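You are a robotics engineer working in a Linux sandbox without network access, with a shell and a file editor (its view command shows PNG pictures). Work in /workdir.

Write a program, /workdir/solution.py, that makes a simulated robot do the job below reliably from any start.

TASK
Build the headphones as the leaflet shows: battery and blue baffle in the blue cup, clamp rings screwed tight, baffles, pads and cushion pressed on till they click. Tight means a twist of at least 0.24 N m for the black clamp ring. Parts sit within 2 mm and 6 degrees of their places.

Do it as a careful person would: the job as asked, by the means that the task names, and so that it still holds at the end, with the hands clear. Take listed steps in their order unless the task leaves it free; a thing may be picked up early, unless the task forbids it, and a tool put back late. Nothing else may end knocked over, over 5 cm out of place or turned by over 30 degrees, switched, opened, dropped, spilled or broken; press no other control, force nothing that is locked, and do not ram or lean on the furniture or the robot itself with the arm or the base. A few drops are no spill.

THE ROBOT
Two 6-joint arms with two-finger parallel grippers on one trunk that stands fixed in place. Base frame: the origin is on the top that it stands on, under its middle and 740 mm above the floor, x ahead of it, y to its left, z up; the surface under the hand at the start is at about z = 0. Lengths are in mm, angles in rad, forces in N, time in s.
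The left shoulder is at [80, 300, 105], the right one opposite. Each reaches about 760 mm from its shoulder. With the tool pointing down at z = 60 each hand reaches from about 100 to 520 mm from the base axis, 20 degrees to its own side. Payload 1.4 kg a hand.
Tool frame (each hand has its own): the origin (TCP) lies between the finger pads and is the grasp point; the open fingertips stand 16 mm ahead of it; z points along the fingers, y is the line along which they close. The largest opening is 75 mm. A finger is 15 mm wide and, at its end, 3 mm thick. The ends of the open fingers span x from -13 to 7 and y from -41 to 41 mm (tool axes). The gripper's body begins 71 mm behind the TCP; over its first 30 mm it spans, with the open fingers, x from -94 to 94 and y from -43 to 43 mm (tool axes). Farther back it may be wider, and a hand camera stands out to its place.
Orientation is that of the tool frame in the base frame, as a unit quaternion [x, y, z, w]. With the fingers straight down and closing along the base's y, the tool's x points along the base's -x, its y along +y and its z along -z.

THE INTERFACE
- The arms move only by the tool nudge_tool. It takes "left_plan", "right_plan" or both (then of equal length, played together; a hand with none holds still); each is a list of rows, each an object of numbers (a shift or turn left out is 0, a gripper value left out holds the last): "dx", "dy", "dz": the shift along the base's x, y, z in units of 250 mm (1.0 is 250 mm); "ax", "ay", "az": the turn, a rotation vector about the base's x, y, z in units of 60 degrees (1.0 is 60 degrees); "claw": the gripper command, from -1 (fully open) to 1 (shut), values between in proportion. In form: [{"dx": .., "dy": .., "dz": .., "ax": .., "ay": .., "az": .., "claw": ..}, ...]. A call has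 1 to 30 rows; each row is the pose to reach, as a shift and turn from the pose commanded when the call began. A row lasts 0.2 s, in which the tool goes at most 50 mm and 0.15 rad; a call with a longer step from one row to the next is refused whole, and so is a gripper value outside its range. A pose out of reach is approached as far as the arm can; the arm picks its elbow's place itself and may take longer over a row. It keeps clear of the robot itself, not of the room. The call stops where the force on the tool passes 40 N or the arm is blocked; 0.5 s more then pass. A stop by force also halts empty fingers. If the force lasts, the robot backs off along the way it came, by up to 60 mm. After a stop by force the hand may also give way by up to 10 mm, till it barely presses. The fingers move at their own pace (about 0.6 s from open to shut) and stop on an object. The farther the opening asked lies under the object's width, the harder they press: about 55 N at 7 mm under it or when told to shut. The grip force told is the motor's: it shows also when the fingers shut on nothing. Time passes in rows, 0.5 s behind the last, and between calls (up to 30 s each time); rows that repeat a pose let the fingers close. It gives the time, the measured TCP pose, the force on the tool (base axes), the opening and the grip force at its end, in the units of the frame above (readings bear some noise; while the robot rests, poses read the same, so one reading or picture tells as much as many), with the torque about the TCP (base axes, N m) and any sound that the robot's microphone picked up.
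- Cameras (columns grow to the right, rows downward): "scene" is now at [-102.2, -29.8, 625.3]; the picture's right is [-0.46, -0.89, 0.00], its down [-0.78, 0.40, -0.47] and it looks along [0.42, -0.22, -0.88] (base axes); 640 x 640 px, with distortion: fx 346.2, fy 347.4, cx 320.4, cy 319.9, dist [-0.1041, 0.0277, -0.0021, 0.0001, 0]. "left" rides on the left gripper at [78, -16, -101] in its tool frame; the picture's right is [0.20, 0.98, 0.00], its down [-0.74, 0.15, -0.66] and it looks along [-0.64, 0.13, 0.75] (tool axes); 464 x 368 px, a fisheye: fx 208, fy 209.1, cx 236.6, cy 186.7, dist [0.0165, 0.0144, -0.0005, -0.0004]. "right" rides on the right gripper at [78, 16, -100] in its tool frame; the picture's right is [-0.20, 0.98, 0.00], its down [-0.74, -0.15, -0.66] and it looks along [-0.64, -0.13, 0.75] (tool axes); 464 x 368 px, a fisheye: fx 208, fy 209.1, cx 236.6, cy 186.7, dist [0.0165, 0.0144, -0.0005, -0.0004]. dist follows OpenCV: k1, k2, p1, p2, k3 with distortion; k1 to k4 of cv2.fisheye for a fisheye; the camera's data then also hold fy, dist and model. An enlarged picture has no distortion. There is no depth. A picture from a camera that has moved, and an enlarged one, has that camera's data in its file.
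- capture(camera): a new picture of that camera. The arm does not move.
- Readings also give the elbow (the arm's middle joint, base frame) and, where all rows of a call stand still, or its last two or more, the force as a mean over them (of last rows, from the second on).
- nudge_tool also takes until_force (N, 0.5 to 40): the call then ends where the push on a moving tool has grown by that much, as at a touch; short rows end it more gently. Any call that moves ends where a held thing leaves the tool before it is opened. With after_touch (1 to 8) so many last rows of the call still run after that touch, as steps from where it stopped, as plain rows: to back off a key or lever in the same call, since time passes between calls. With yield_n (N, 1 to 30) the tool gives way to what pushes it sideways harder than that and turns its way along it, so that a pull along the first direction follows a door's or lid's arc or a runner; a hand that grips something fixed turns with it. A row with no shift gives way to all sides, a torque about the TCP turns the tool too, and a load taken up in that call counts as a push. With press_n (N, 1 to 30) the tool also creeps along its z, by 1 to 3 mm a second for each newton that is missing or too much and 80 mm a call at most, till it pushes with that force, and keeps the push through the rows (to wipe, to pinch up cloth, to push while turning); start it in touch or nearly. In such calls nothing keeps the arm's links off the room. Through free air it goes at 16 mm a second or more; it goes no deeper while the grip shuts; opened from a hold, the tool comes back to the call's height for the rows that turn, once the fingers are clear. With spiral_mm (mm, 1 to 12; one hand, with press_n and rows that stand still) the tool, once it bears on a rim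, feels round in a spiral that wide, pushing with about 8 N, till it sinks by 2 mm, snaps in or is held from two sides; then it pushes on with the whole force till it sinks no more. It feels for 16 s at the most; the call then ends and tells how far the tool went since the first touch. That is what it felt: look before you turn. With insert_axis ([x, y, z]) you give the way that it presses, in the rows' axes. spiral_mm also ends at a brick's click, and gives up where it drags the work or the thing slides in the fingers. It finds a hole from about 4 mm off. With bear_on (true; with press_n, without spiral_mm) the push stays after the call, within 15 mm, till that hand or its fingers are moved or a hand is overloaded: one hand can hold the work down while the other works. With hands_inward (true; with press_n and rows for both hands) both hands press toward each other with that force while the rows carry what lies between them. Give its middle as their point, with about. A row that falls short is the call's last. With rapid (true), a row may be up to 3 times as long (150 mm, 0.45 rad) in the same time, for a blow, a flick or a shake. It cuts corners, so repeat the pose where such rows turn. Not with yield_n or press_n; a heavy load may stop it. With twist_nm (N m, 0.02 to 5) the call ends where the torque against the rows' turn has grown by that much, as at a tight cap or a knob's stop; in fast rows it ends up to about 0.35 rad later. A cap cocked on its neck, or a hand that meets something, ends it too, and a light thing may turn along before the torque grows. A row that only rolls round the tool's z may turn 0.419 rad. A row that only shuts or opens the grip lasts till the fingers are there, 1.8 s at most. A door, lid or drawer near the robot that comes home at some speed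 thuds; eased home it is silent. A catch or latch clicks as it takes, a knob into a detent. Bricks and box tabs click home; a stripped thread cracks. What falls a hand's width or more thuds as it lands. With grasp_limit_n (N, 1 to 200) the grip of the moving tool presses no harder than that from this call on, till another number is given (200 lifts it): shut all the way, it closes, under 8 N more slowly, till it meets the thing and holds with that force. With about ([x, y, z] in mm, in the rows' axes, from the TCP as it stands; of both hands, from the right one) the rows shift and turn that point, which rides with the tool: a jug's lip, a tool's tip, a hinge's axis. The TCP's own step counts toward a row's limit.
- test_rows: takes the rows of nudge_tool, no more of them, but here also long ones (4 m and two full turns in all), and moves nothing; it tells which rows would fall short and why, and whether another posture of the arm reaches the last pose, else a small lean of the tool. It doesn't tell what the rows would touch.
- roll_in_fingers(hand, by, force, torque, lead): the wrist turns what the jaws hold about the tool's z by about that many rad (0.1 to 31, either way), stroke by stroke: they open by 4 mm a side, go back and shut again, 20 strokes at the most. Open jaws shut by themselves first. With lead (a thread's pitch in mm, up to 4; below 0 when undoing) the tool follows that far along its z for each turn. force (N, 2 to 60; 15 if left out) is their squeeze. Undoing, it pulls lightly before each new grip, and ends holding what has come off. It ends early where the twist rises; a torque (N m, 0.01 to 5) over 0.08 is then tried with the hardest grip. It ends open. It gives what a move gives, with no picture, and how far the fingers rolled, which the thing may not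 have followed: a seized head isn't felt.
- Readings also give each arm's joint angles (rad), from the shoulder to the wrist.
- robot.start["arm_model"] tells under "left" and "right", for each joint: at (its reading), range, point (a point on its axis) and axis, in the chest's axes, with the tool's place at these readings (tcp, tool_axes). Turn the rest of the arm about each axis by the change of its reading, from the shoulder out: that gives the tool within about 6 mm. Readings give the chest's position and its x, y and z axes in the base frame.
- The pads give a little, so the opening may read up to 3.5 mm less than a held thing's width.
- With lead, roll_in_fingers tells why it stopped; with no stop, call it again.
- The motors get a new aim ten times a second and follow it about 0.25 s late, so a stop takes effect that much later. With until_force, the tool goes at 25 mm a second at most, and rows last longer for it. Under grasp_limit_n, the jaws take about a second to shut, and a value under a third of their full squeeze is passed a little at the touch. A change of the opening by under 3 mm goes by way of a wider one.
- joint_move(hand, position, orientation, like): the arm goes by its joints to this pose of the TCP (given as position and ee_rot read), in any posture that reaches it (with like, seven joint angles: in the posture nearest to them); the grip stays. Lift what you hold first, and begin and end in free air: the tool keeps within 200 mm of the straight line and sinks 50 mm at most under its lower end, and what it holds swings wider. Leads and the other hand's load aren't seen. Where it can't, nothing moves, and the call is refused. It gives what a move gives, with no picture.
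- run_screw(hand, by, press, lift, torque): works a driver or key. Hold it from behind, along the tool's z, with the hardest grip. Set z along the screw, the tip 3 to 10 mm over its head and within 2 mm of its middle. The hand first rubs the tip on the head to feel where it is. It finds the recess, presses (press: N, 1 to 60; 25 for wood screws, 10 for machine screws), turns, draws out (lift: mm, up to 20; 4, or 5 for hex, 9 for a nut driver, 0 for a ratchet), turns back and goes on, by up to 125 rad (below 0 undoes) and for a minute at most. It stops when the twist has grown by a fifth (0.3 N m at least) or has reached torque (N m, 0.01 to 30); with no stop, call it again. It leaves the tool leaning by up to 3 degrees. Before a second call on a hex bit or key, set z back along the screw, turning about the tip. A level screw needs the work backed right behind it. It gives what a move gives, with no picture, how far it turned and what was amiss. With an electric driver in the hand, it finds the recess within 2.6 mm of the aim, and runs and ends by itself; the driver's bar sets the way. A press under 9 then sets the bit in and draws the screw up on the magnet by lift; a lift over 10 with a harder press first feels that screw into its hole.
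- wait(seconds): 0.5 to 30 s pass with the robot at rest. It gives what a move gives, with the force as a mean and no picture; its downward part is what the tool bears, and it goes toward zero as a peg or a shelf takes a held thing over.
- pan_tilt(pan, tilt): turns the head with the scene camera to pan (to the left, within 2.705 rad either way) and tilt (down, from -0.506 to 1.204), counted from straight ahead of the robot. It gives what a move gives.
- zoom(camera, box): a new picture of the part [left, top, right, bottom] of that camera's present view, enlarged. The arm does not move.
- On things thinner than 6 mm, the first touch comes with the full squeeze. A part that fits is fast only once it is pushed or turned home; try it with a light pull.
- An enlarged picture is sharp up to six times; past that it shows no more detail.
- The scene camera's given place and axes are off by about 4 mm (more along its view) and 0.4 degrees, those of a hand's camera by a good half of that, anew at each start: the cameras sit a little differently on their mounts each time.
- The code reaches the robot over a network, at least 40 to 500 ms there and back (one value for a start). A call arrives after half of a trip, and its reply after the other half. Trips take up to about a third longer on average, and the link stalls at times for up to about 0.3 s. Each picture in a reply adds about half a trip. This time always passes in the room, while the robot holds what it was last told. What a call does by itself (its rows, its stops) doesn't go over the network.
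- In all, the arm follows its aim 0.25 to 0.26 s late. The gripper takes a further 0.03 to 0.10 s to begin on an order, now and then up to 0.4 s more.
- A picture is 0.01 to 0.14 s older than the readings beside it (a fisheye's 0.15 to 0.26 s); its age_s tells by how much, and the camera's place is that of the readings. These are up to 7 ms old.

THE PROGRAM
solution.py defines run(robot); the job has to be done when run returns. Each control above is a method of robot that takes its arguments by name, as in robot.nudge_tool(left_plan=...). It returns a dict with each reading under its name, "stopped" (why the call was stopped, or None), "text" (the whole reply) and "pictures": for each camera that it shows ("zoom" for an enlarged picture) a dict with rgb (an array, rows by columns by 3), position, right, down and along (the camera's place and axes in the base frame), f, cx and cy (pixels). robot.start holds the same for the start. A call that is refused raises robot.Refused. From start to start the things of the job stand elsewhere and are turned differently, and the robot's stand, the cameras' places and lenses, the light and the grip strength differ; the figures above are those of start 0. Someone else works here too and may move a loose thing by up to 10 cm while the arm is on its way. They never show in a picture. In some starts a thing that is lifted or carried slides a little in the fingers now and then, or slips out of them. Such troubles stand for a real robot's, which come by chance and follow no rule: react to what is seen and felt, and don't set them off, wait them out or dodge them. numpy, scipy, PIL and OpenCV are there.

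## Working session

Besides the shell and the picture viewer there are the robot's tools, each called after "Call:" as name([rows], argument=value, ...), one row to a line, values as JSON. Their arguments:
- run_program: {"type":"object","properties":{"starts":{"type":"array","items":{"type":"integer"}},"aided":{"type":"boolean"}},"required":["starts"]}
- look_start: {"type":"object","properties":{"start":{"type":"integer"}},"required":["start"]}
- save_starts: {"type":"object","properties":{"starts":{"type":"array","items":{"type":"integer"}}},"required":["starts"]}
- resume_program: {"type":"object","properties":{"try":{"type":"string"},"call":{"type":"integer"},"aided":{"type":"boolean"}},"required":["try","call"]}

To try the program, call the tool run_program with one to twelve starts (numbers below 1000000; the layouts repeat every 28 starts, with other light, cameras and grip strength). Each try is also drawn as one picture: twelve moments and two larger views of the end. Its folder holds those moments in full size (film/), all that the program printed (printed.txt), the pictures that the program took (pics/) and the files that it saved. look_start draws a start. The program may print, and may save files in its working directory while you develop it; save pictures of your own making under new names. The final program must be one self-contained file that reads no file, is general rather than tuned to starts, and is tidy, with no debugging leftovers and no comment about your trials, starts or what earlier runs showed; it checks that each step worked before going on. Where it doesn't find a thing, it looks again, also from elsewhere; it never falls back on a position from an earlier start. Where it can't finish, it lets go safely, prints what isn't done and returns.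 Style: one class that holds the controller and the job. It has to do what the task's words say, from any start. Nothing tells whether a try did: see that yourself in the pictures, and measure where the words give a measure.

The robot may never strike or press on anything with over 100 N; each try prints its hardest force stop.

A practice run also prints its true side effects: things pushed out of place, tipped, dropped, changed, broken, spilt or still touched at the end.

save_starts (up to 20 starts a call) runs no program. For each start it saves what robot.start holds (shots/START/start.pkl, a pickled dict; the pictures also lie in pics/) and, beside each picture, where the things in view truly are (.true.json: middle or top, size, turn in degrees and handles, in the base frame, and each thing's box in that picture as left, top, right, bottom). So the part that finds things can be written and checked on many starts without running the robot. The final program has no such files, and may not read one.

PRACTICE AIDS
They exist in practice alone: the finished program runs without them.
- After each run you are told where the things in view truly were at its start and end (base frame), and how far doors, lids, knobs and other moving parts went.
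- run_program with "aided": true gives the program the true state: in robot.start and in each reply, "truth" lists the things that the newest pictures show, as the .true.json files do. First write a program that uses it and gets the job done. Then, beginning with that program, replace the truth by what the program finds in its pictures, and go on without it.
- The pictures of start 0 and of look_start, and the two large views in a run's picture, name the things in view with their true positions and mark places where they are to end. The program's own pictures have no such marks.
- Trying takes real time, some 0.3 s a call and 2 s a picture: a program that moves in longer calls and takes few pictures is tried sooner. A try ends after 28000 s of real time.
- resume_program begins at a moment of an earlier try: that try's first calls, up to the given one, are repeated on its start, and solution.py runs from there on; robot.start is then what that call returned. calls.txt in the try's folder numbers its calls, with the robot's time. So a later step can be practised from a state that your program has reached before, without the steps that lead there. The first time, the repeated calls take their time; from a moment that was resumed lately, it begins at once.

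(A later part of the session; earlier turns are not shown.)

```bash
cd /workdir; cat src/60_plan.py
```

```text
    # ------------------------------------------------------------ planning

    def fixed(self):
        """Shapes and poses of the board's fixtures and of the frame with what it holds."""
        things = [(FIXTURES, self.board)] + [(self.models[place], self.place_pose(place)) for place in PLACES]
        return things + [(POCKET, self.place_pose(place)) for place in TINT]

    def obstacles(self, but=None):
        return self.fixed() + [(part.kind.model, part.pose) for part in self.loose if part is not but]

    def clearance(self, points, but=None):
        """Least distances of sets of points from the table and the board, and from the things on them."""
        ground = np.minimum(points[..., 2], distances(GROUND, carry(inv(self.board), points))[0]).min(-1)
        gaps = np.full(points.shape[:-1], 20.)
        low = points[..., 2] < 100
        for model, T in self.obstacles(but):
            local = carry(inv(T), points[low])
            near = norm(local[:, :2], axis=1) < model.reach + 20
            gap = np.full(len(local), 20.)
            gap[near] = distances(model, local[near]).min(0)
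            gaps[low] = np.minimum(gaps[low], gap)
        return ground, gaps.min(-1)

    def posts(self, but=None):
        """Rows of x, y, top and radius of upright cylinders round everything that stands on the board or the table."""
        posts = [np.c_[carry(T, model.cylinders[:, [0, 1, 3]]), model.cylinders[:, 2]] for model, T in self.fixed()]
        for part in self.loose:
            if part is not but:
                points, at = carry(part.pose, part.kind.skin), middle(part)[:2]
                posts.append([*at, points[:, 2].max(), norm(points[:, :2] - at, axis=1).max()])
        return np.vstack(posts)

    def lack(self, points, but=None, margin=12):
        """How much higher points would have to be to pass over everything."""
        posts, points = self.posts(but), points[points[..., 2] < 110]
        over = norm(points[:, None, :2] - posts[:, :2], axis=-1) < posts[:, 3] + margin
        return np.max(np.maximum((over * posts[:, 2]).max(1), BOARD_TOP + 4) + margin - points[:, 2], initial=-99)

    def leeway(self, arm, q, opening):
        """How much room an arm has at joint angles: its hand to the leaflet and the sides of the room; and the least
        of the other gaps: of its links to those, of its hand to the robot, and to the other arm at its home."""
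        links, other = skeleton(arm.chain, q), self.arms[arm.side > 0]
        tool = self.tool(arm, q)
        of_hand, of_links = (np.min([distances(model, carry(inv(T), points)).min(0).min(-1) for model, T in
                                     ((ROOM, self.board), (LEAFLET, self.leaflet))], 0)
                             for points in (carry(tool, hand_points(opening)), links))
        whole = np.concatenate([carry(tool, HAND_BODY), links], -2)
        gaps = [of_links - 45, self.own_gap(arm, q, opening) + 7, nearest(whole, self.body(other, other.home)) - 45]
        return np.array([of_hand, np.min(gaps, 0)])

    def own_gap(self, arm, q, opening):
        """The gap between a hand and the trunk or the two lowest links of its arm."""
        balls = (HAND_BALLS[:, :3] + np.outer(HAND_BALLS[:, 4], [0, 1 - opening / 75, 0])) * [1, -arm.side, 1]
        balls = carry(forward(arm.chain, q), balls)
        to_links = norm(balls[..., None, :] - skeleton(arm.chain, q)[..., None, :12, :], axis=-1).min(-1) - 37
        return (np.minimum(distances(TRUNK, balls).min(0), to_links) - HAND_BALLS[:, 3]).min(-1)

    def body(self, arm, q):
        """Points on an arm and its hand."""
        return np.vstack([skeleton(arm.chain, q), carry(self.tool(arm, q), HAND_BODY)])

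    def strain(self, arm, poses, opening, but=None, snug=0, rise=RISE):
        """How awkward tool poses are to take, coming from rise mm higher.  From HOPELESS on, they won't do.
        snug is by how much the hand may come nearer to things than usual."""
        q, room = self.joints(arm, poses)
        raised, room_above = self.joints(arm, backed_off(poses, rise), q)
        room = np.minimum(room, room_above + .025)
        cost = np.full(room.shape, np.inf)
        ok = (room > .045 - .0075 * snug) & ~self.is_shunned(arm, poses)
        if ok.any():
            poses, q, room = poses[ok], q[ok], room[ok]
            ground, gap = self.clearance(carry(poses, hand_points(opening)), but)
            leeway = self.leeway(arm, np.array([q, raised[ok]]), opening).min((0, 1))
            out = norm(poses[:, :2, 3] - arm.chain.base, axis=-1)
            hits = np.max([.5 - ground, 1.2 - gap, (8 - leeway) / 2], 0) - snug
            terms = [(6 - gap) / (4 if snug else 2), (60 - leeway) / 25, (20 - leeway) / 6, (.25 - room) / .15,
                     (out - 380) / 80, tilt(poses @ pose(turn=(pi, 0, 0))) / .4, abs(q[:, 5]) / 2.5, (.2 - gap) * 3]
            cost[ok] = np.square(np.maximum(terms, 0)).sum(0) + (hits > 0) * (HOPELESS + 10 * hits)
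        return cost

    def is_shunned(self, arm, poses):
        gaps = [norm(change(T, poses) * LEVER, axis=-1) for other, T in self.shunned if other is arm]
        return np.min(gaps, 0) < 25 if gaps else np.zeros(poses.shape[:-2], bool)

    def grips(self, kind, start, but, extreme=False):
        """For each arm and grip that can take a part at start: the tool's poses on it, and how awkward each is.  A cant
        tips the closing line while the fingers go round the part, which then tips with them as they shut."""
        pitches, found = np.arange(-12, 13) / 10 if extreme else np.arange(-4, 5) / 5, []
        for arm, (grip, width), cant in product(self.arms, kind.grips, (0, -.25, .25) if extreme else [0]):
            if tilt(start @ grip) < 1.1:
                holds = np.array([symmetries(kind) @ grip_pose(grip, pitch) for pitch in pitches])
                tip = pose(TIP, (cant, 0, 0)) @ pose(-TIP)
                costs = self.strain(arm, start @ holds @ tip, width + 10, but) + 30 * abs(cant)
                ok = costs.min(1) < HOPELESS
                found += [Record(arm=arm, grip=grip, width=width, tip=tip, start=start, holds=holds[ok], costs=costs[ok],
                                 pitches=pitches[ok])] * ok.any().item()
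        return found

    def options(self, grips, goal, but):
        """The ways in which some grips can set their part down at goal, best first.  Pitching the hand toward its
        camera spoils the view."""
        found = []
        for way in grips:
            if tilt(goal @ way.grip) < 1.15:
                places = self.strain(way.arm, goal @ way.holds, way.width + 3, but, .7).min(1)
                costs = way.costs + (places + (way.pitches.clip(0) / .25) ** 2)[:, None]
                ok = costs < HOPELESS
                found += [Record(arm=way.arm, hold=hold, tip=way.tip, width=way.width, pick=pick, cost=cost,
                                 pose=way.start @ hold, rise=RISE, opening=way.width + 10)
                          for hold, pick, cost in zip(way.holds[ok] @ way.tip, way.costs[ok], costs[ok])]
        return sorted(found, key=lambda option: option.cost)

    def rest(self, kind, T):
        """A pose raised or lowered until the part lies on the board or the table, or at its height in a cup."""
        points = carry(T, kind.skin)
        over = distances(GROUND, carry(inv(self.board), points) * [1, 1, 0] - [0, 0, 6]) < 0
        ground = (over * (BOARD_TOP + GROUND.cylinders[:, 3:])).max(0)
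        seat = kind.seat[2, 3] * (self.place_at(carry(T, kind.middle)) in TINT)
        return pose((0, 0, seat + (ground - points[:, 2]).max())) @ T

    def free_spots(self, part):
        """Points of the board with room for a part and the fingers round it, the nearest to the part first."""
        spots = carry(self.board, np.array([(x, y, 0) for x in range(-120, 120, 20) for y in range(-340, 341, 20)]))
        posts = self.posts(part)
        room = (norm(spots[:, None, :2] - posts[:, :2], axis=-1) - posts[:, 3]).min(1)
        spots = spots[room > min(part.kind.radius + 22, np.sort(room)[-12])]
        return spots[norm(spots - part.pose[:3, 3], axis=1).argsort()]

    def stopover(self, part, goal):
        """The best pose on the board to which one grip can bring a part, for another to take it on toward its goal:
        one in which it rights itself by a step; failing that, just as it lies now."""
        kind, found = part.kind, [Record(cost=np.inf, pose=None, options=[])]
        spots = self.free_spots(part)
        spots = spots[np.linspace(0, len(spots) - 1, 14).astype(int)]
        lean = nearest_lean(kind, part.pose)[0]
        righted = pose(turn=(0, kind.leans[lean], 0))
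        fallen = pose(turn=(0, nearest_lean(kind, righted)[0], 0))
        for extreme, (before, after) in product((False, True), ((righted, fallen), (part.pose, part.pose))):
            grips = self.grips(kind, part.pose, part, extreme)
            angles = np.arange(1 if kind.symmetry == ROUND and before is righted else 8) * pi / 4
            for spot, angle in product(spots, angles):
                T, lying = (self.rest(kind, pose(spot) @ yaw(angle) @ pose(-carry(turn, kind.middle)) @ turn)
                            for turn in (before, after))
                first = self.options(grips, pose((0, 0, 1.5)) @ T, part)
                again = self.grips(kind, lying, part) if first else []
                costs = [option.cost for option in self.options(again, goal, part)]
                costs += [30 + way.costs.min() for way in again if lean]
                if costs:
                    cost = first[0].cost + min(costs) + norm(spot - part.pose[:3, 3]) / 300
                    found.append(Record(cost=cost, pose=T, options=first))
            if len(found) > 1:
                break
        return min(found, key=lambda stop: stop.cost)

    def ways(self, part, goal):
        """The grips to take on a part, best first, and the stopover that they lead to (None: they lead to its goal).
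        A part that lies askew or awkwardly is rather laid flat in a handy spot first, for a surer grip."""
        options = self.options(self.grips(part.kind, part.pose, part), goal, part)
        askew = nearest_lean(part.kind, part.pose)[1] > .15
        cost = options[0].cost + 10 * askew if options else np.inf
        if cost > 7:
            stop = self.stopover(part, goal)
            if stop.cost + 3 < cost:
                return stop.options, stop.pose
        return options, None

    def route(self, arm, goal, pull, aside, roll):
        """Joint path up, across over everything and down to the joint angles goal.  Its middle is drawn toward the
        arm's base by pull mm and away from the arm's side of the room by aside mm, and the hand's ends swing by roll mm."""
        ends = np.array([arm.q, goal])
        body = hand_points(max(arm.opening, 40))
        if arm.part:
            body = np.vstack([body, carry(arm.held, arm.part.kind.skin[::len(arm.part.kind.skin) // 80 + 1])])
        tips = self.tool(arm, ends)
        tops, raised_tips = ends, tips.copy()
        for _ in range(2):
            between = self.tool(arm, np.linspace(*tops, 20))
            length = norm(change(between[:-1], between[1:]) * LEVER * [1, 1, 1, 2, 2, 2], axis=1).sum()
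            shares = np.linspace(0, 1, int((length + 2 * norm([pull, aside, 2 * roll])) / 28) + 2)
            shares = (shares + (1 - np.cos(shares * pi)) / 2)[:, None] / 2
            across = tops[0] + shares * (tops[1] - tops[0]) + np.sin(shares * pi) * [0, 0, 0, 0, 0, roll] / LEVER
            level = self.tool(arm, across)
            detour = pull * unit(level[:, :2, 3] - arm.chain.base) + [0, aside * arm.side]
            level[:, :2, 3] -= detour * np.sin(shares * pi)
            level[:, 2, 3] = tips[:, 2, 3].min()
            height = level[0, 2, 3] + self.lack(carry(level, body), arm.part)
            raised_tips[:, 2, 3] = np.maximum(tips[:, 2, 3], height)
            level[:, 2, 3] = raised_tips[0, 2, 3] + shares[:, 0] * np.diff(raised_tips[:, 2, 3])
            across, room = self.joints(arm, level, across)
            if room.min() < -.3:
                return None
            across = np.clip(across, *(arm.chain.limits + [.02, -.02]).T)
            tops = across[[0, -1]]
        up, down = (np.linspace(a, b, 2 + int(rise / 20))[1:] for a, b, rise in
                    zip((arm.q, tops[1]), (tops[0], goal), (raised_tips - tips)[:, 2, 3]))
        return np.vstack([up, across[1:], down])

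    def routes(self, arm, goal):
        """Joint paths to the joint angles goal: those as roomy as their ends, then those with a narrow passage."""
        narrow = []
        for path in (self.route(arm, goal, *detour) for detour in DETOURS):
            if path is not None:
                hand, rest = self.leeway(arm, path, arm.opening)
                if hand.min() > min(26, hand[0], hand[-1]) - 6:
                    if rest.min() > min(26, *rest[:3], *rest[-3:]) - 6:
                        yield path
                    elif rest.min() > 8:
                        narrow.append(Record(path=path, room=rest.min()))
        yield from (route.path for route in sorted(narrow, key=lambda route: -route.room))

    def objection(self, arm, path):
        """What the robot says against a joint path, if anything."""
        text = self.call('test_rows', **{arm.name + '_plan': self.rows(arm, forward(arm.chain, path))})['text']
        return text if 'fall short' in text else ''

    def plan(self, arm, T, then):
        """A joint path to a tool pose, from which the pose then is in reach, or None if there is no clear one."""
        goal, room = self.joints(arm, T)
        last = [goal, self.joints(arm, then, goal)[0]]
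        for _, path in zip(range(8 * (room > 0)), self.routes(arm, goal)):
            objection = self.objection(arm, np.vstack([path[:-1:len(path) // 20 + 1], last]))
            if not objection:
                return path
            if 'no clear posture' in objection:
                break
        return None

    def travel(self, choices):
        """Goes over the first of some choices (of an arm, a pose for it and its fingers' opening) to which there is a
        way, as far above it as that choice's rise, and returns it."""
        for _, choice in zip(range(25), (choice for choice in choices if not self.is_shunned(choice.arm, choice.pose))):
            arm = choice.arm
            self.park(self.arms[arm.side > 0])
            if not arm.part and abs(arm.opening - choice.opening) > 3:
                self.jaws(arm, choice.opening)
            path = self.plan(arm, backed_off(choice.pose, choice.rise), choice.pose)
            if path is not None:
                self.follow(arm, path)
                return choice
            self.shunned.append((arm, choice.pose))
        raise Setback('no way for the arm to get there')

    def ranked(self, arm, poses, costs, rise=0):
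        return [Record(arm=arm, pose=poses[k], cost=costs[k], rise=rise, opening=75)
                for k in costs.argsort() if costs[k] < HOPELESS]

    def make_homes(self):
        """Chooses where each arm waits: as far out to its side as the room allows."""
        for arm in self.arms:
            angle = arm.side * np.arcsin(np.clip(arm.side * self.board[1, 3] + 130, -30, 230) / 230)
            T = pose((*arm.chain.base, 110), (0, 0, angle)) @ pose((230, 0, 0)) @ grip_pose(np.eye(4), 0)
            arm.home = self.joints(arm, T)[0]

    def park(self, arm):
        T = self.tool(arm, arm.home)
        if norm(change(self.tool(arm), T) * LEVER) > 30:
            path = self.plan(arm, T, T)
            if path is None:
                raise Setback(f'no way back for the {arm.name} arm')
            self.follow(arm, path)

    def hover(self, arms, point, distances=(65,), roll=0.):
        """Brings one of some arms to where its camera sees a point well, its wrist rolled by about roll."""
        poses = np.array([pose(point) @ yaw(k * pi / 8) @ grip_pose(np.eye(4), pitch) @ pose((0, 0, -distance))
                          for distance in distances for pitch in np.arange(-3, 4) / 4 for k in range(16)])
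        choices = []
        for arm in arms:
            costs = self.strain(arm, pose((0, 0, -20)) @ poses, 75, rise=20) + norm(poses[:, :3, 3] - point, axis=1) / 40
            costs += np.square((self.joints(arm, poses)[0][:, 5] - roll) / (.4 if roll else 2))
            choices += self.ranked(arm, poses, costs)
        return self.travel(sorted(choices, key=lambda choice: choice.cost)).arm
```

```bash
cd /workdir; cat src/50_arm.py src/70_look.py
```

```text
# ---------------------------------------------------------------- the controller and the job

Setback = RuntimeError                                      # a step didn't work; it is tried anew from a fresh look

# An arm's error is: joint offsets (6), a shift of its base (3), and a local rest at the tool (6).
ARM_SIGMAS = [.015] * 3 + [.065] * 3 + [7, 7, 4] + [.7] * 3 + [.003] * 3
SEEN_SIGMAS = 5, 5, 4, .06, .06, .15                        # how well a loose part's pose is known before a close look


class HeadphoneBuilder:
    def __init__(self, robot):
        self.robot = robot
        self.readings = robot.start
        self.error = np.zeros(33)           # of both arms, then the frame's shift and turn between its blocks
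        self.doubt = np.zeros((33, 33))     # the covariance of these
        self.arms = [self.make_arm('left', 1, slice(0, 15)), self.make_arm('right', -1, slice(15, 30))]
        self.read(robot.start)
        self.board = None                   # where the frame's middle was first seen
        self.leaflet = None
        self.loose = []                     # the parts found that aren't built in yet
        self.models = dict(BARE)            # the shape of each place with what it holds
        self.steps = list(STEPS)            # what is left to do
        self.clicked = True                 # False while a click is waited for
        self.shunned = []                   # (arm, tool pose) that didn't work in this step

    def make_arm(self, name, side, span):
        start = self.robot.start
        chain = make_chain(start['arm_model'][name], np.array(start['chest position']))
        lens = start['pictures'][name]
        tie = np.eye(15)                    # the base shift makes up for most of what the offsets do to the tool
        tie[6:9, :6] = -forward(chain, chain.at, True)[1][:3]
        self.doubt[span, span] = tie @ spread(*ARM_SIGMAS) @ tie.T
        return Record(name=name, side=side, span=span, chain=chain, lens=lens, aim=None, adrift=True, q=None, home=None,
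                      mount=inv(self.read_pose(name)) @ camera_pose(lens), lead=np.zeros(6), opening=75.,
                      part=None, held=None, width=None, fingers=.6, calibrated=False)

    # ------------------------------------------------------------ readings

    def read_pose(self, name):
        turn = Rotation.from_quat(self.readings[name + '_ee_rot']).as_rotvec()
        return pose(self.readings[name + '_position'], turn)

    def read(self, reply):
        """Takes in a reply.  The tool's position is told more finely than the joints, so it refines them."""
        self.readings = reply
        for arm in self.arms:
            q = np.array(reply[arm.name + '_joint angles'])[JOINTS]
            here, slope = forward(arm.chain, q, True)
            arm.q = q + np.linalg.pinv(slope[:3]) @ (reply[arm.name + '_position'] - here[:3, 3])
            arm.opening = reply[arm.name + '_grip_width']

    def call(self, control, **arguments):
        try:
            reply = getattr(self.robot, control)(**arguments)
        except self.robot.Refused as refusal:
            raise Setback(f'{control} was refused: {refusal}')
        if 'left_position' in reply:
            self.read(reply)
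        heard = str(reply.get('heard'))
        if 'snap' in heard or 'pop' in heard:
            self.clicked = heard.rfind('snap') > heard.rfind('pop')
        return reply

    def tool(self, arm, q=None, error=None):
        """True pose of the tool at joint readings."""
        q, error = arm.q if q is None else q, (self.error if error is None else error)[arm.span]
        return pose(error[6:9]) @ forward(arm.chain, q + error[:6]) @ pose(error[9:12], error[12:])

    def joints(self, arm, T, near=None):
        """Joint readings at which the tool truly has the poses T, and the room left to the joints' limits."""
        error = self.error[arm.span]
        T = pose(-error[6:9]) @ T @ inv(pose(error[9:12], error[12:]))
        q, room = inverse(arm.chain, T, None if near is None else near + error[:6])
        q = q - error[:6]
        return q, np.minimum(room, np.minimum(q - arm.chain.limits[:, 0], arm.chain.limits[:, 1] - q).min(-1))

    def frame_pose(self, error=None):
        x, y, angle = (self.error if error is None else error)[30:]
        return self.board @ pose((x, y, 0), (0, 0, angle))

    def place_pose(self, place):
        return self.frame_pose() @ PLACES[place]

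    def place_at(self, point):
        return next((place for place in PLACES if norm((point - self.place_pose(place)[:3, 3])[:2]) < 35), None)

    # ------------------------------------------------------------ motion

    def rows(self, arm, poses):
        steps = change(arm.aim, poses)
        for last, turn in zip(steps[:-1, 3:], steps[1:, 3:]):
            if norm(turn - last) > pi:      # past half a turn, keep going the same way round
                turn -= 2 * pi * unit(turn)
        steps /= [250] * 3 + [pi / 3] * 3
        return [dict(zip(('dx', 'dy', 'dz', 'ax', 'ay', 'az'), step.tolist())) for step in steps]

    def shift(self, arm, step):
        """Moves by a step from the commanded pose, even where that isn't known."""
        rows = [dict(zip(('dx', 'dy', 'dz'), (np.array(step) * k / 5 / 250).tolist())) for k in range(1, 6)]
        self.call('nudge_tool', **{arm.name + '_plan': rows})
        arm.adrift = True

    def anchor(self, arm):
        """Makes the commanded pose known again, where the arm is; only in free air.  An arm that is too near to
        the robot or too far out for that first moves toward the middle of its range."""
        for tries_left in range(4, -1, -1):
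            T = forward(arm.chain, arm.q)
            try:
                self.call('joint_move', hand=arm.name, position=T[:3, 3].tolist(),
                          orientation=Rotation.from_matrix(T[:3, :3]).as_quat().tolist())
                arm.aim, arm.adrift = T, False
                return
            except Setback:
                if not tries_left:
                    raise
                out = T[:2, 3] - arm.chain.base
                self.shift(arm, (*unit(out) * np.sign(250 - norm(out)) * 14, 6))

    def command(self, arm, commands, **options):
        """Plays joint commands, one to a row.  Tells whether a twist ended them; any other stop is a setback."""
        poses = []
        for T in forward(arm.chain, np.clip(commands, *(arm.chain.limits + [.004, -.004]).T)):
            last = poses[-1] if poses else arm.aim
            step = change(last, T)
            count = int(max(norm(step[:3]) / 48, norm(step[3:]) / .145)) + 1
            poses += [moved(last, step * (k + 1) / count) for k in range(count)]
        while poses:
            turned = norm(change(arm.aim, np.array(poses[:30]))[:, 3:], axis=1)
            count = int(np.cumprod(turned < 2.9).sum())
            rows = self.rows(arm, np.array(poses[:count]))
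            reply = self.call('nudge_tool', **{arm.name + '_plan': rows}, **options)
            arm.aim, poses = poses[count - 1], poses[count:]
            if reply['stopped'] or any('out of reach' in key for key in reply):
                arm.aim = forward(arm.chain, arm.q)
                if 'torque grew' in str(reply['stopped']):
                    return True
                arm.adrift = True
                raise Setback(f'the {arm.name} arm stopped short: {reply["stopped"] or "out of reach"}')
        return False

    def follow(self, arm, path, push=0., **options):
        """Takes the joints along a path, each led by as much as friction holds it back and as much as it yields
        while the tool presses down with push N."""
        commands, last = [], arm.q
        for q, yielding in zip(path, forward(arm.chain, path, True)[1][:, 2] / STIFFNESS):
            arm.lead = np.clip(arm.lead + (q - last) / .0008, -1, 1)
            commands.append(q + arm.lead * SLACK * .7 - push * yielding)
            last = q
        return self.command(arm, np.array(commands), **options)

    def trace(self, arm, poses):
        """Joint path from here through tool poses."""
        path = [arm.q]
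        for T in poses:
            path.append(self.joints(arm, T, path[-1])[0])
        return np.array(path[1:])

    def glide(self, arm, T, speed):
        """Moves straight, at speed mm a row and slower at the end."""
        start = self.tool(arm)
        step = change(start, T)
        count = int(norm(step * LEVER) / speed * 1.5) + 1
        shares = np.sin(np.arange(1, count + 1) / count * pi / 2)
        self.follow(arm, self.trace(arm, [moved(start, step * share) for share in shares]))

    def settle(self, arm, T, tolerance=1.):
        """Creeps on to a tool pose if the fingertips aren't within tolerance of their place."""
        for _ in range(2):
            if norm((carry(self.tool(arm), TIP) - carry(T, TIP)) * [1, 1, .6]) > tolerance:
                self.follow(arm, self.trace(arm, [T, T]))

    def relax(self, arm):
        """Stops pressing."""
        arm.lead = np.zeros(6)
        self.command(arm, np.array([arm.q] * 2))

    def wiggle(self, arm, T, top, bottom):
        """Sinks slowly from top to bottom mm over a tool pose while the soft wrist circles, less so at the end.
        That shakes off much of the joints' friction, and lets a part find its way past a rim."""
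        heights = np.arange(top, bottom, -.3)
        angles, radii = np.arange(len(heights)) * 2 * pi / 5, np.interp(heights - bottom, (1, 3, 3.5, 5), (0, 1, 1, 2.2))
        path = self.trace(arm, [pose((0, 0, z)) @ T for z in heights])
        levers = norm(forward(arm.chain, path[0], True)[1][:2, 3:5], axis=0)
        arm.lead = np.clip((path[-1] - path[0]) / .002, -1, 1) * [1, 1, 1, 0, 0, 1]
        path[:, 3:5] += np.c_[np.cos(angles), np.sin(angles)] * radii[:, None] / levers
        self.command(arm, path + arm.lead * SLACK * .4)

    def jaws(self, arm, opening, force=200):
        """Moves the fingers alone."""
        self.call('nudge_tool', **{arm.name + '_plan': [{'claw': claw(opening)}]}, grasp_limit_n=force)


    # ------------------------------------------------------------ looking

    def picture(self, camera, view, point=None, radius=None):
        """A new picture from the camera of a view: all of it, or enlarged on a ball round a point."""
        if point is None:
            lens = self.call('capture', camera=camera)['pictures'][camera]
        else:
            size = np.array(view.lens['rgb'].shape[1::-1])
            half = min(radius * view.lens['f'] / norm(point - view.pose[:3, 3]), size.min() / 2)
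            middle = np.clip(project(view, point), half, size - half)
            box = np.r_[middle - half, middle + half].round().astype(int).tolist()
            lens = self.call('zoom', camera=camera, box=box)['pictures']['zoom']
        return Record(lens=lens, pose=camera_pose(lens) if camera == 'scene' else view.pose, blockers=[],
                      softened={}, rgb=cv2.GaussianBlur(lens['rgb'].astype(np.float32), (0, 0), .7))

    def look(self, arm, point=None, radius=None):
        """A picture from a hand."""
        view = self.picture(arm.name, Record(lens=arm.lens, pose=self.tool(arm) @ arm.mount), point, radius)
        view.blockers = [lambda points: hand_distance(carry(arm.mount @ inv(view.pose), points), arm.opening) - .6]
        return view

    def face(self, point):
        """Turns the head toward a point and takes a picture."""
        x, y, z = point - self.robot.start['pictures']['scene']['position'] * [1, 0, 1]
        self.call('pan_tilt', pan=float(np.arctan2(y, x + 60)), tilt=float(min(np.arctan2(-z, np.hypot(x, y)), 1.2)))
        return self.picture('scene', None)

    def find_fingers(self, arm):
        """Corrects the camera's place on the hand by where it sees the open fingertips, till that is done well."""
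        if arm.fingers < .85:
            T, rows = self.tool(arm), tip_outline(75)
            view = self.look(arm, carry(T, TIP / 2), 52)
            starts = [slide(view, rows, pose(depth * view.pose[:3, 2]) @ T, 9)[0] for depth in range(-8, 9, 4)]
            found = max((fit(view, rows, start, spread(3, 3, 4, .003, .003, .003), (5, 3, 2, 1.5), mean=T)
                         for start in starts), key=lambda found: found.score)
            if found.score > arm.fingers:
                arm.mount, arm.fingers = inv(found.pose) @ view.pose, found.score
        return arm.fingers > .6

    def forget(self, arm, share):
        """The local rest of an arm's error changes as the arm moves: lets go of a share of it."""
        local, keep = slice(arm.span.stop - 6, arm.span.stop), np.ones(33)
        keep[local] = 1 - share
        self.error, self.doubt = self.error * keep, self.doubt * np.outer(keep, keep)
        self.doubt[local, local] += spread(*ARM_SIGMAS[9:]) * (1 - (1 - share) ** 2)

    def fix(self, arm, view, enough=.45):
        """Corrects the errors of an arm and of the frame by where the arm's view shows the frame, if that fit scores
        enough.  Tells whether it does."""
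        T, model, tool = self.frame_pose(), frame_shape(self.models), self.tool(arm)
        slope = np.array([twist(inv(T) @ tool @ inv(self.tool(arm, error=error)) @ self.frame_pose(error))
                          for error in self.error + 1e-4 * np.eye(33)]).T / 1e-4
        prior, rows = slope @ self.doubt @ slope.T, outline(view, model, T)
        reach = 5 + 2 * np.sqrt(np.diag(prior) @ [1, 1, 0, 0, 0, 100 ** 2])

        def best(first, others, reach):
            return max((fit(view, rows, start, prior * 4, reaches, mean=T)
                        for start in [first] + [slide(view, rows, other, reach)[0] for other in others]
                        for reaches in ((8, 5, 3, 2, 1.5), (3, 2, 1.5))), key=lambda found: found.score)

        found = best(T, [T], reach)
        for hops in HOPS @ np.linalg.cholesky(prior).T:
            if found.score < enough + .12:  # it may have caught on neighbouring edges
                near = found.pose if found.score > .4 else T
                found = best(found.pose, [near @ pose(hop[:3], hop[3:]) for hop in hops], reach + 10)
        found = fit(view, model, found.pose, prior, (2, 1.5), mean=T)
        if found.score < enough or found.count < 25:
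            return False
        gain = self.doubt @ slope.T @ inv(prior)
        self.error = self.error + gain @ twist(inv(T) @ found.pose)
        self.doubt = self.doubt - gain @ (prior - inv(inv(prior) + found.info)) @ gain.T
        view.pose = self.tool(arm) @ arm.mount
        return True

    def watch(self, arm, place, share, part=None):
        """Fixes the frame by a close view of a place, after a wide one if the arm has moved much or the place is
        the band, which looks the same all along.  Returns the close view, and whether the frame was made out."""
        fixed = False
        for close in (False, True) if share == 1 or place == 'band' else (True,):
            self.forget(arm, .3 if fixed else share)
            point = carry(self.place_pose(place), OVER) if close else None
            view = self.look(arm, point, 90 if place == 'band' else 60)
            if part:
                view.blockers.append(blocker(part.kind.model, self.tool(arm) @ arm.held if arm.part else part.pose))
            fixed |= self.fix(arm, view)
        del view.blockers[1:]
        if not fixed:
            self.doubt[30:, 30:] += spread(2, 2, .02)
        return view, fixed

    def calibrate(self, arm):
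        """Learns how an arm and its camera truly stand, from views of the cups in several postures."""
        near, far = sorted(TINT, key=lambda place: norm(self.place_pose(place)[:2, 3] - arm.chain.base))
        fixes = 0
        for place, roll in (near, .01), (far, .8), (near, -.9), (far, -.5), (near, .6):
            point = carry(self.place_pose(place), OVER)
            try:
                self.hover([arm], point, (65, 110, 170), roll)
            except Setback:
                self.recover()
                continue
            self.forget(arm, 1)
            if self.find_fingers(arm) and self.fix(arm, self.look(arm), .6):
                self.forget(arm, .3)
                fixes += self.fix(arm, self.look(arm, point, 60), .72)
            if fixes == 3:
                arm.calibrated = True
                return
        raise Setback(f'the {arm.name} hand does not make out the cups')

    def surroundings(self, part):
        """What may hide a part."""
        return [blocker(model, T) for model, T in self.obstacles(part)[1:] if norm(T[:3, 3] - middle(part)) < 110]

    def see(self, arm, part):
        """Finds a loose part from close by.  Returns its pose as the arm sees it."""
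        kind = part.kind
        view = self.look(arm, middle(part), kind.radius + 22)
        view.blockers += self.surroundings(part)
        found = locate(view, kind, [part.pose], 14, SEEN_SIGMAS, .82)
        if found.score < .7 or not part.sure:
            other = locate(view, kind, self.guesses(kind, middle(part)), 14, SEEN_SIGMAS, .82)
            found = other if other.score > found.score + .04 * part.sure else found
        if found.score < .45:
            self.drop(part)
            self.search(self.look(arm), self.table_points(middle(part) - 130, middle(part) + 130))
            raise Setback(f'the {part.name} is not where it was')
        if tilt(found.pose) < .1:
            found = favour(view, kind, found, levelled(kind, found.pose), (5, 5, 5, .003, .003, .05))
        seen = aligned(kind, found.pose, part.pose)
        lying = self.rest(kind, seen)
        propped = (seen - lying)[2, 3] > 10 or self.place_at(middle(part))
        part.pose, part.sure, part.merit = seen if propped else lying, True, 2
        return seen

    def feel(self, arm):
        if abs(arm.opening + 1 - arm.width) > 5:
            raise Setback(f'the {arm.part.name} is not in the fingers')

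    def check_hold(self, arm, view):
        """Notices if the part in a hand has slid or swung between the fingers."""
        self.feel(arm)
        part, tool = arm.part, self.tool(arm)
        part.pose = tool @ arm.held
        view.blockers += self.surroundings(part)
        found = locate(view, part.kind, [part.pose], 6, (1.5, 1.5, 1.5, .05, .05, .05))
        if 0 < found.score < .4:
            swung = [tool @ pose(TIP, (0, angle, 0)) @ pose(-TIP) @ arm.held for angle in np.arange(-6, 7) / 4]
            found = locate(view, part.kind, swung, 12, (3, 3, 3, .1, .1, .1))
        clear = found.score > .5 and found.count > 15
        if clear and favour(view, part.kind, found, part.pose, (.1, .1, .1, .002, .002, .002)) is found:
            slid = norm(change(aligned(part.kind, part.pose, found.pose), found.pose) * LEVER)
            part.pose, arm.held = found.pose, inv(tool) @ found.pose
            if slid > 35:
                raise Setback(f'the {part.name} has slid in the fingers')

    def sight(self, arm, place, share):
        """Looks at a place and at the part held over it.  Returns the tool's pose at which that part is seated."""
        kind = arm.part.kind
        view, fixed = self.watch(arm, place, share, arm.part)
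        self.check_hold(arm, view)
        if not fixed and share == 1:
            raise Setback(f'the place of the {arm.part.name} is not to be made out')
        return aligned(kind, self.place_pose(place) @ kind.seat, self.tool(arm) @ arm.held) @ inv(arm.held)

    def examine(self, arm, part, place, share):
        """Finds how a part lies at its place.  Tells whether it is seated there."""
        kind = part.kind
        view = self.watch(arm, place, share, part)[0]
        view.blockers += self.surroundings(part)
        seat = aligned(kind, self.place_pose(place) @ kind.seat @ pose((0, 0, kind.proud)), part.pose)
        found = locate(view, kind, [part.pose, seat, pose((0, 0, kind.entry)) @ seat], 6, (2, 2, 2, .05, .05, .05))
        found = favour(view, kind, found, seat, (1, 1, .05, .002, .002, .02))
        part.pose, part.sure = found.pose, found.score > .4
        off = change(aligned(kind, seat, found.pose), found.pose)
        return part.sure and max(norm(off[:2]) / kind.play, off[2] / (1.2 + kind.proud / 3), norm(off[3:]) / .06) < 1
```

```bash
cd /workdir; cat src/25_parts.py; cat dev/cu.py; cat dev/st; cat solution.py
```

```text
# ---------------------------------------------------------------- the kit, the board and the hand

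BROWN, GOLD, GREEN, ORANGE = (1, 0, -1), (.5, .5, -1), (-1, 1, 0), (1, .3, -1.3)
WHITE, BLACK, GREY = (.6, .6, .6), (-.6, -.6, -.6), (0, 0, 0)
TINT = {'blue': (-1, 0, 1), 'red': (1, -.5, -.5)}

# The places where parts go, from the middle of the headphone frame on top of the board.
PLACES = {'blue': pose((-70, 66, 0)), 'red': pose((-70, -66, 0)), 'band': pose((115.2, 0, 0))}
BOARD_TOP = 12
OVER = np.array([0, 0, 25.])                                # the point of a place that a camera is aimed at
ROUND = 24                                                  # the turns of a round part that are tried


def cup_shape(tint):
    return shape(hoop((37, 39.9), (21.6, 22.2), tint, TOP), hoop((37.1, 44), (3, 21.5), BLACK, None),
                 hoop((40, 41.9), (21, 30), BLACK, None), hoop((41.2, 41.9), (21, 31), BLACK, OUTER_TOP),
                 hoop((41.9, 43), (25, 31), WHITE, None), hoop((42, 46.05), (17, 25.6), WHITE, OUTER_TOP),
                 hoop((45, 46.1), (20, 23.6), tint, (1, 0, -1)), hoop(38, (0, 3.1), BLACK, None))


def baffle_shape(tint):
    return shape(hoop((19, 40), (1.3, 3.2), tint, OUTER), hoop((20.45, 23.5), (2, 10.1), tint, TOP),
                 hoop((17.95, 21), (.1, 8), tint, (-1, 0, 0)))


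def frame_shape(models):
    return shape(*[solid for place in PLACES for solid in shifted(models[place], PLACES[place][:3, 3])])


BARE = {'blue': cup_shape(TINT['blue']), 'red': cup_shape(TINT['red']),
        'band': shape(hoop((78.3, 82.1), (0, 27.8), WHITE, TOP, span=1.2, at=(-80.3, 0)))}
CLAMP = [hoop((17.5, 26.2), (40.2, 42.2), BLACK, (-1, 0, 0)), hoop(17.45, (38, 40.25), WHITE, None)]
POCKET = shape(*[block((x - .9, x + .9), (-20.3, 20.3), (3, 5.5), edges=None) for x in (-14.4, 14.4)],
               *[block((-15.3, 15.3), (y - .9, y + .9), (3, 5.5), edges=None) for y in (-19.4, 19.4)],
               *[hoop(2, (3, 18), edges=None, at=(x, y)) for x in (-18, 18) for y in (-18, 18)])
GROUND = shape(block((-168, 152), (-400, 400), (-12, 0), edges=None),
               *[hoop(22.5, (-12, 4), edges=None, at=(-50, y)) for y in (-288, 288)])
FIXTURES = shape(*[hoop((46, 62), (0, 22), edges=None, at=(-70, y)) for y in (-66, 66)],
                 *[block((-24, 62), (y - 12, y + 12), (0, 28), edges=None) for y in (-72, 72)],
                 *[hoop(24, (0, 8), edges=None, at=(-130, y)) for y in (-280, 280)],
                 block((127, 134), (-336, -304), (0, 6), edges=None))
ROOM = shape(block((-900, 900), (-900, -600), (-12, 900), edges=None),
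             block((-20, 900), (645, 900), (-12, 900), edges=None))
TRUNK = shape(*[block((34, 86), (y - 99, y + 99), (-99, 59), edges=None) for y in (-300, 300)],
              block((-150, 30), (-30, 30), (-9, 600), edges=None))
LEAFLET, LEAFLET_AT = shape(block((0, 99), (-214, 214), (0, 300), edges=None)), pose((173, 0, -12), (0, .47, 0))


def kind(model, colour, girth, seat, entry, grips, symmetry=ROUND, seat_yaw=0., play=1.7, clicks=False, leans=None,
         proud=0.):
    """colour: its logarithm against the board's, girth mm from the middle; seat: the height of its place over the
    board; entry: how far above that it meets the rim it has to pass; grips: (pose of the point between the
    fingertips, whose y they close along; width gripped); symmetry: in how many turns it is the same; play: how far
    aside it may sit; leans: the angles about its y at which it lies still, each with the angle at which to let it go
    so that it rights itself by a step; proud: how far it is screwed down."""
    points = skin(model)
    low, high = points.min(0), points.max(0)
    return Record(model=model, colour=np.array(colour), girth=girth, seat=pose((0, 0, seat), (0, 0, seat_yaw)),
                  entry=entry, grips=grips, symmetry=symmetry, clicks=clicks, leans=leans or {0: 0}, skin=points,
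                  middle=(low + high) / 2, radius=(high - low)[:2].max() / 2, slim=(high - low)[:2].min() / 2,
                  height=high[2], play=play, proud=proud)


def symmetries(kind):
    return np.array([yaw(2 * pi * k / kind.symmetry) for k in range(kind.symmetry)])


def aligned(kind, T, other):
    """Of the poses in which a part is the same as in T, that nearest to another pose."""
    R, step = inv(T) @ other, 2 * pi / kind.symmetry
    angle = np.arctan2(R[1, 0] - R[0, 1], R[0, 0] + R[1, 1])
    return T @ yaw(angle if kind.symmetry == ROUND else round(angle / step) * step)


def nearest_lean(kind, T):
    """The lean of a part at rest that is nearest to a pose, and how near."""
    gap, lean = min((tilt(T @ pose(turn=(0, -lean, 0))), lean) for lean in kind.leans)
    return lean, gap


def middle(part):
    return carry(part.pose, part.kind.middle)


def across(widths, height):
    """Grips through the middle of a part: along its y, then each a quarter turn on."""
    return [(pose((0, 0, height)) @ yaw(k * pi / 2), width) for k, width in enumerate(widths)]


def mid_arc(radius, height, side, width):
    """Grips from one side at the middle of the cushion's arc; anywhere else it would swing in the fingers."""
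    return [(pose((radius - 80.3, 0, height), (0, side, 0)) @ yaw(turn), width) for turn in (pi / 2, -pi / 2)]


ARC = dict(span=.584, at=(-80.3, 0))
KINDS = {
    'battery': kind(shape(block((-18, 18), (-13, 13), (0, 9), rho=1.3),
                          block((-18.02, -12.4), (-13.02, 13.02), (0, 9.02), ORANGE, None, 1.3),
                          block((-17, -12.4), (-12, 12), (8.5, 9.03), ORANGE, OUTER_TOP)),
                    (.58, .57, .56), 6, 3.1, 2.4, across((26, 36, 26, 36), 5), 1, -pi / 2, 1.1),
    'module': kind(shape(block((-18, 18), (-13.05, 13.05), (0, 2.4), GREEN, rho=1.1),
                         block((-12, 12), (-12, 12), (1.4, 9.2), GOLD, rho=1.1)),
                   (.36, .18, -.57), 7, 3.1, 2.4, across((24, 24), 5.2), 2, -pi / 2, 1.1),
    'felt': kind(shape(hoop(22, (0, 7.8), GOLD, rho=1.1)), (.58, .5, .19), 12, 12.1, 6, across([44], 3)),
    'blue baffle': kind(baffle_shape(TINT['blue']), (-.5, -.11, .34), 26, 22.2, 9, across([47], 4.8), clicks=True),
    'red baffle': kind(baffle_shape(TINT['red']), (.4, -.6, -.72), 26, 22.2, 9, across([47], 4.8), clicks=True),
    'driver': kind(shape(hoop(18.25, (9, 14.3), GOLD, TOP), hoop((18.35, 19.4), (9, 15.45), GREY, INNER_TOP, .2),
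                         hoop((18.27, 20), (6.3, 14), GREY, None), hoop(15, (0, 9), GOLD, None)),
                   (.27, .01, -.85), 10, 23.6, 3, across([40], 11)),
    'grille': kind(shape(hoop(22.1, (0, 5.3))), (.37, .34, .27), 12, 34.9, 5, across([45], 0) + across([45], 1.3)),
    'ring': kind(shape(hoop((24, 26.8), (0, 14.2), edges=(1, 0, -1)), hoop((17.5, 26.2), (14, 15.1), edges=TOP)),
                 (-.9, -.9, -.93), 22, 27.1, 13, across([54], 5), play=2.5, proud=3.4),
    'pad': kind(shape(hoop((29.2, 47.15), (5.8, 29.7), BROWN, rho=7.6), hoop((38, 45.7), (7.7, 16), BROWN, None),
                      hoop((43.5, 45.8), (0, 7.7), edges=OUTER)),
                (.12, -.28, -.61), 38, 26, 7, [(pose((0, y, 18.5)), 19) for y in (38.2, -38.2)], clicks=True),
    'cushion': kind(shape(hoop((67.3, 78.2), (0, 30.5), BROWN, rho=2.6, **ARC),
                          hoop((83.5, 86.5), (7.9, 31), BROWN, rho=1.2, **ARC),
                          hoop((76.5, 86.45), (28.3, 31), BROWN, rho=1.1, **ARC)),
                    (.01, -.38, -.73), 7, 0, 20, mid_arc(76.9, 19, 0, 20) + mid_arc(76.9, 18, pi, 20)
                    + mid_arc(72.5, 15.5, -pi / 2, 31) + mid_arc(71.5, 15.5, pi / 2, 31),
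                    1, clicks=True, leans={0: 0, .73: 0, pi / 2: .72, -pi / 2: -.5, pi: 2.2}),
}

CUP = Record(colour=np.full(3, -1.2), girth=27, radius=52)
TABLE = np.array([.45, .42, .33])                           # its colour against the board's

STEPS = [('battery', 'blue'), ('module', 'red'), ('felt', 'red'), ('felt', 'blue'), ('blue baffle', 'blue'),
         ('red baffle', 'red'), ('driver', 'red'), ('driver', 'blue'), ('grille', 'blue'), ('grille', 'red'),
         ('ring', 'red'), ('screw', 'red'), ('ring', 'blue'), ('screw', 'blue'), ('pad', 'blue'), ('pad', 'red'),
         ('cushion', 'band')]
RUN_TWIST, PROOF_TWIST = .4, .35                            # N m; both well over the 0.24 that is tight

TIP = np.array([.5, 0, 16])                                 # the middle between the fingertips, in tool axes
RISE = 40                                                   # from how far above a grip is approached
HOPELESS = 100
DETOURS = sorted(product((0, 50, 100, 160, -80, -160), (0, 70, 140, -40), (0, -110, 110)), key=norm)
HAND_BODY = np.array([*product((-90, -40, 15), (-43, 0, 43), (-71, -100)), *product((62, 96), (-28, 28), (-85, -148)),
                      *product((-74, -14), (-30, 30), (-150, -200, -260))], float)
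# The open right hand as balls: x, y, z, radius, and how far each moves in y while the fingers shut.
HAND_BALLS = np.array([(-1, 37, -4, 21, -37), (1, -39, -1, 17, 37), (-37, 45, -43, 24, -19), (4, 61, -53, 13, -19),
                       (-3, -55, -53, 21, 19), (-82, 60, -67, 18, 0), (-75, -53, -68, 26, 0), (-31, -13, -97, 52, 0),
                       (67, 17, -114, 27, 0), (85, 19, -135, 27, 0)], float)
TIP_OUTLINE = np.array([(5.9, 6, -1.3), (5.95, 2.9, 15.7), (5.95, 0, 15.7), (-4.85, 0, 15.7), (-16.5, 0, 2.7)])


def claw(opening):
    return float(1 - np.clip(opening, 0, 75) / 37.5)


def grip_pose(grip, pitch):
    """Pose of the tool at a grip, leaning by pitch about the closing line.  The fingers' lowest corner is at the
    grip's height, and near its middle."""
    aside = np.clip(8 * pitch, -3, 3)
    return grip @ pose((0, 0, (5.5 - abs(aside)) * abs(np.sin(pitch))), (0, pi - pitch, 0)) @ pose(-TIP - [aside, 0, 0])


def backed_off(T, distance):
    """Tool poses moved up, square to the closing line."""
    T = T.copy()
    T[..., :3, 3] += distance * unit([0, 0, 1] - T[..., :3, 1] * T[..., 2:3, 1])
    return T


def finger_section(h):
    """A finger's range in x, and its thickness, h above its tip."""
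    return -5 - .88 * h, 6 + .12 * h, np.maximum(3 + .18 * h, .5 * h - 2.5)


def hand_distance(points, opening):
    """About the distance of points, given in tool axes, from the fingers and the gripper's body."""
    x, y, h = points[..., 0], abs(points[..., 1]) - opening / 2, TIP[2] - points[..., 2]
    back, front, thickness = finger_section(h)
    fingers = np.max([(back - x) * .75, x - front, -y, y - thickness, -h], 0)
    return np.minimum(fingers, np.maximum(75 - h, x - 15))


def hand_points(opening):
    """Points on the fingers, the gripper's body, the camera and the wrist, in tool axes."""
    points = list(product((-90, -40, 15), (-opening / 2 - 25, opening / 2 + 25), [-60]))
    for h in 0, 3, 7, 12, 18, 26, 36, 50:
        back, front, thickness = finger_section(h)
        points += [(x, side * (opening / 2 + y), TIP[2] - h) for x in np.linspace(back, front, 3 + h // 8)
                   for y in (0, thickness) for side in (1, -1)]
    return np.vstack([points, HAND_BODY])


def tip_outline(opening):
    """Outline rows of both fingertips, in tool axes."""
    rows = []
    for side in 1, -1:
        corners = (TIP_OUTLINE + [0, opening / 2, 0]) * [1, side, 1]
        for a, b, count in zip(corners[:-1], corners[1:], (14, 3, 8, 12)):
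            rows += [np.r_[p, unit(a - b) * side, unit(np.array(BLACK))] for p in np.linspace(a, b, count + 2)[1:-1]]
    return np.array(rows)


from lab import *
D=loadrun(sys.argv[1]); a,b=int(sys.argv[2]),int(sys.argv[3]); name=sys.argv[4] if len(sys.argv)>4 else 'cushion'; K=KINDS[name]
for i,e in enumerate(D.log,1):
    if a<=i<=b:
        t=[(x['centre'],x['yaw'],x['tilt']) for x in e['r'].get('truth') or [] if kind_of(x)==name]; m=[m for m in D.views if m['i']==i]; s=''
        if m and m[0].get('held') is not None and m[0]['opening']<45: T=m[0]['tool']@m[0]['held']; s='held %s %.0f'%(carry(T,K.middle).round(),np.degrees(tilt(T)))
        if m and 'found' in m[0]: T=m[0]['found']; s+=' found %s %.0f'%(carry(T,K.middle).round(),np.degrees(tilt(T)))
        r=e['r']; side='left' if 'left_plan' in e['k'] else 'right'
        print(i,e['c'],m[0]['fn'] if m else len(e['k'].get(side+'_plan',[])),t if m else '',s,(r[side+'_position'],r[side+'_force'],r[side+'_grip_width']) if e['c']=='nudge_tool' else '',r.get('heard') or '')
#!/bin/bash
# st RUN_START 'step pattern' [lines] [width]
awk -v p="STEP.*$2" '/STEP/{f=($0~p)} f' /workdir/runs/$1*/log.txt | grep -v "${V:- fix . .* True}" | sed 's/\.0,/,/g; s/\.0)/)/g; s/\.0]/]/g; s/  */ /g; s/\. / /g; s/\[ /[/g; s/hand would fall short//' | cut -c1-${4:-170} | head -${3:-40}
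import os,sys; os.environ['OMP_NUM_THREADS']=os.environ['OPENBLAS_NUM_THREADS']='1'; sys.path.insert(0,'/workdir/dev')
from lab import *
class Part(Lab):
    patience=3
    def approach(s,*a):
        if s.readings['time_s']>480: raise KeyError('time')
        return super().approach(*a)
    def do_steps(s):
        s.steps=[x for x in s.steps if (x[0] in ('felt','battery') if s.n%28==24 else x[0]=='cushion')]
        super().do_steps()
def run(robot): lab_run(robot,cls=Part)
```

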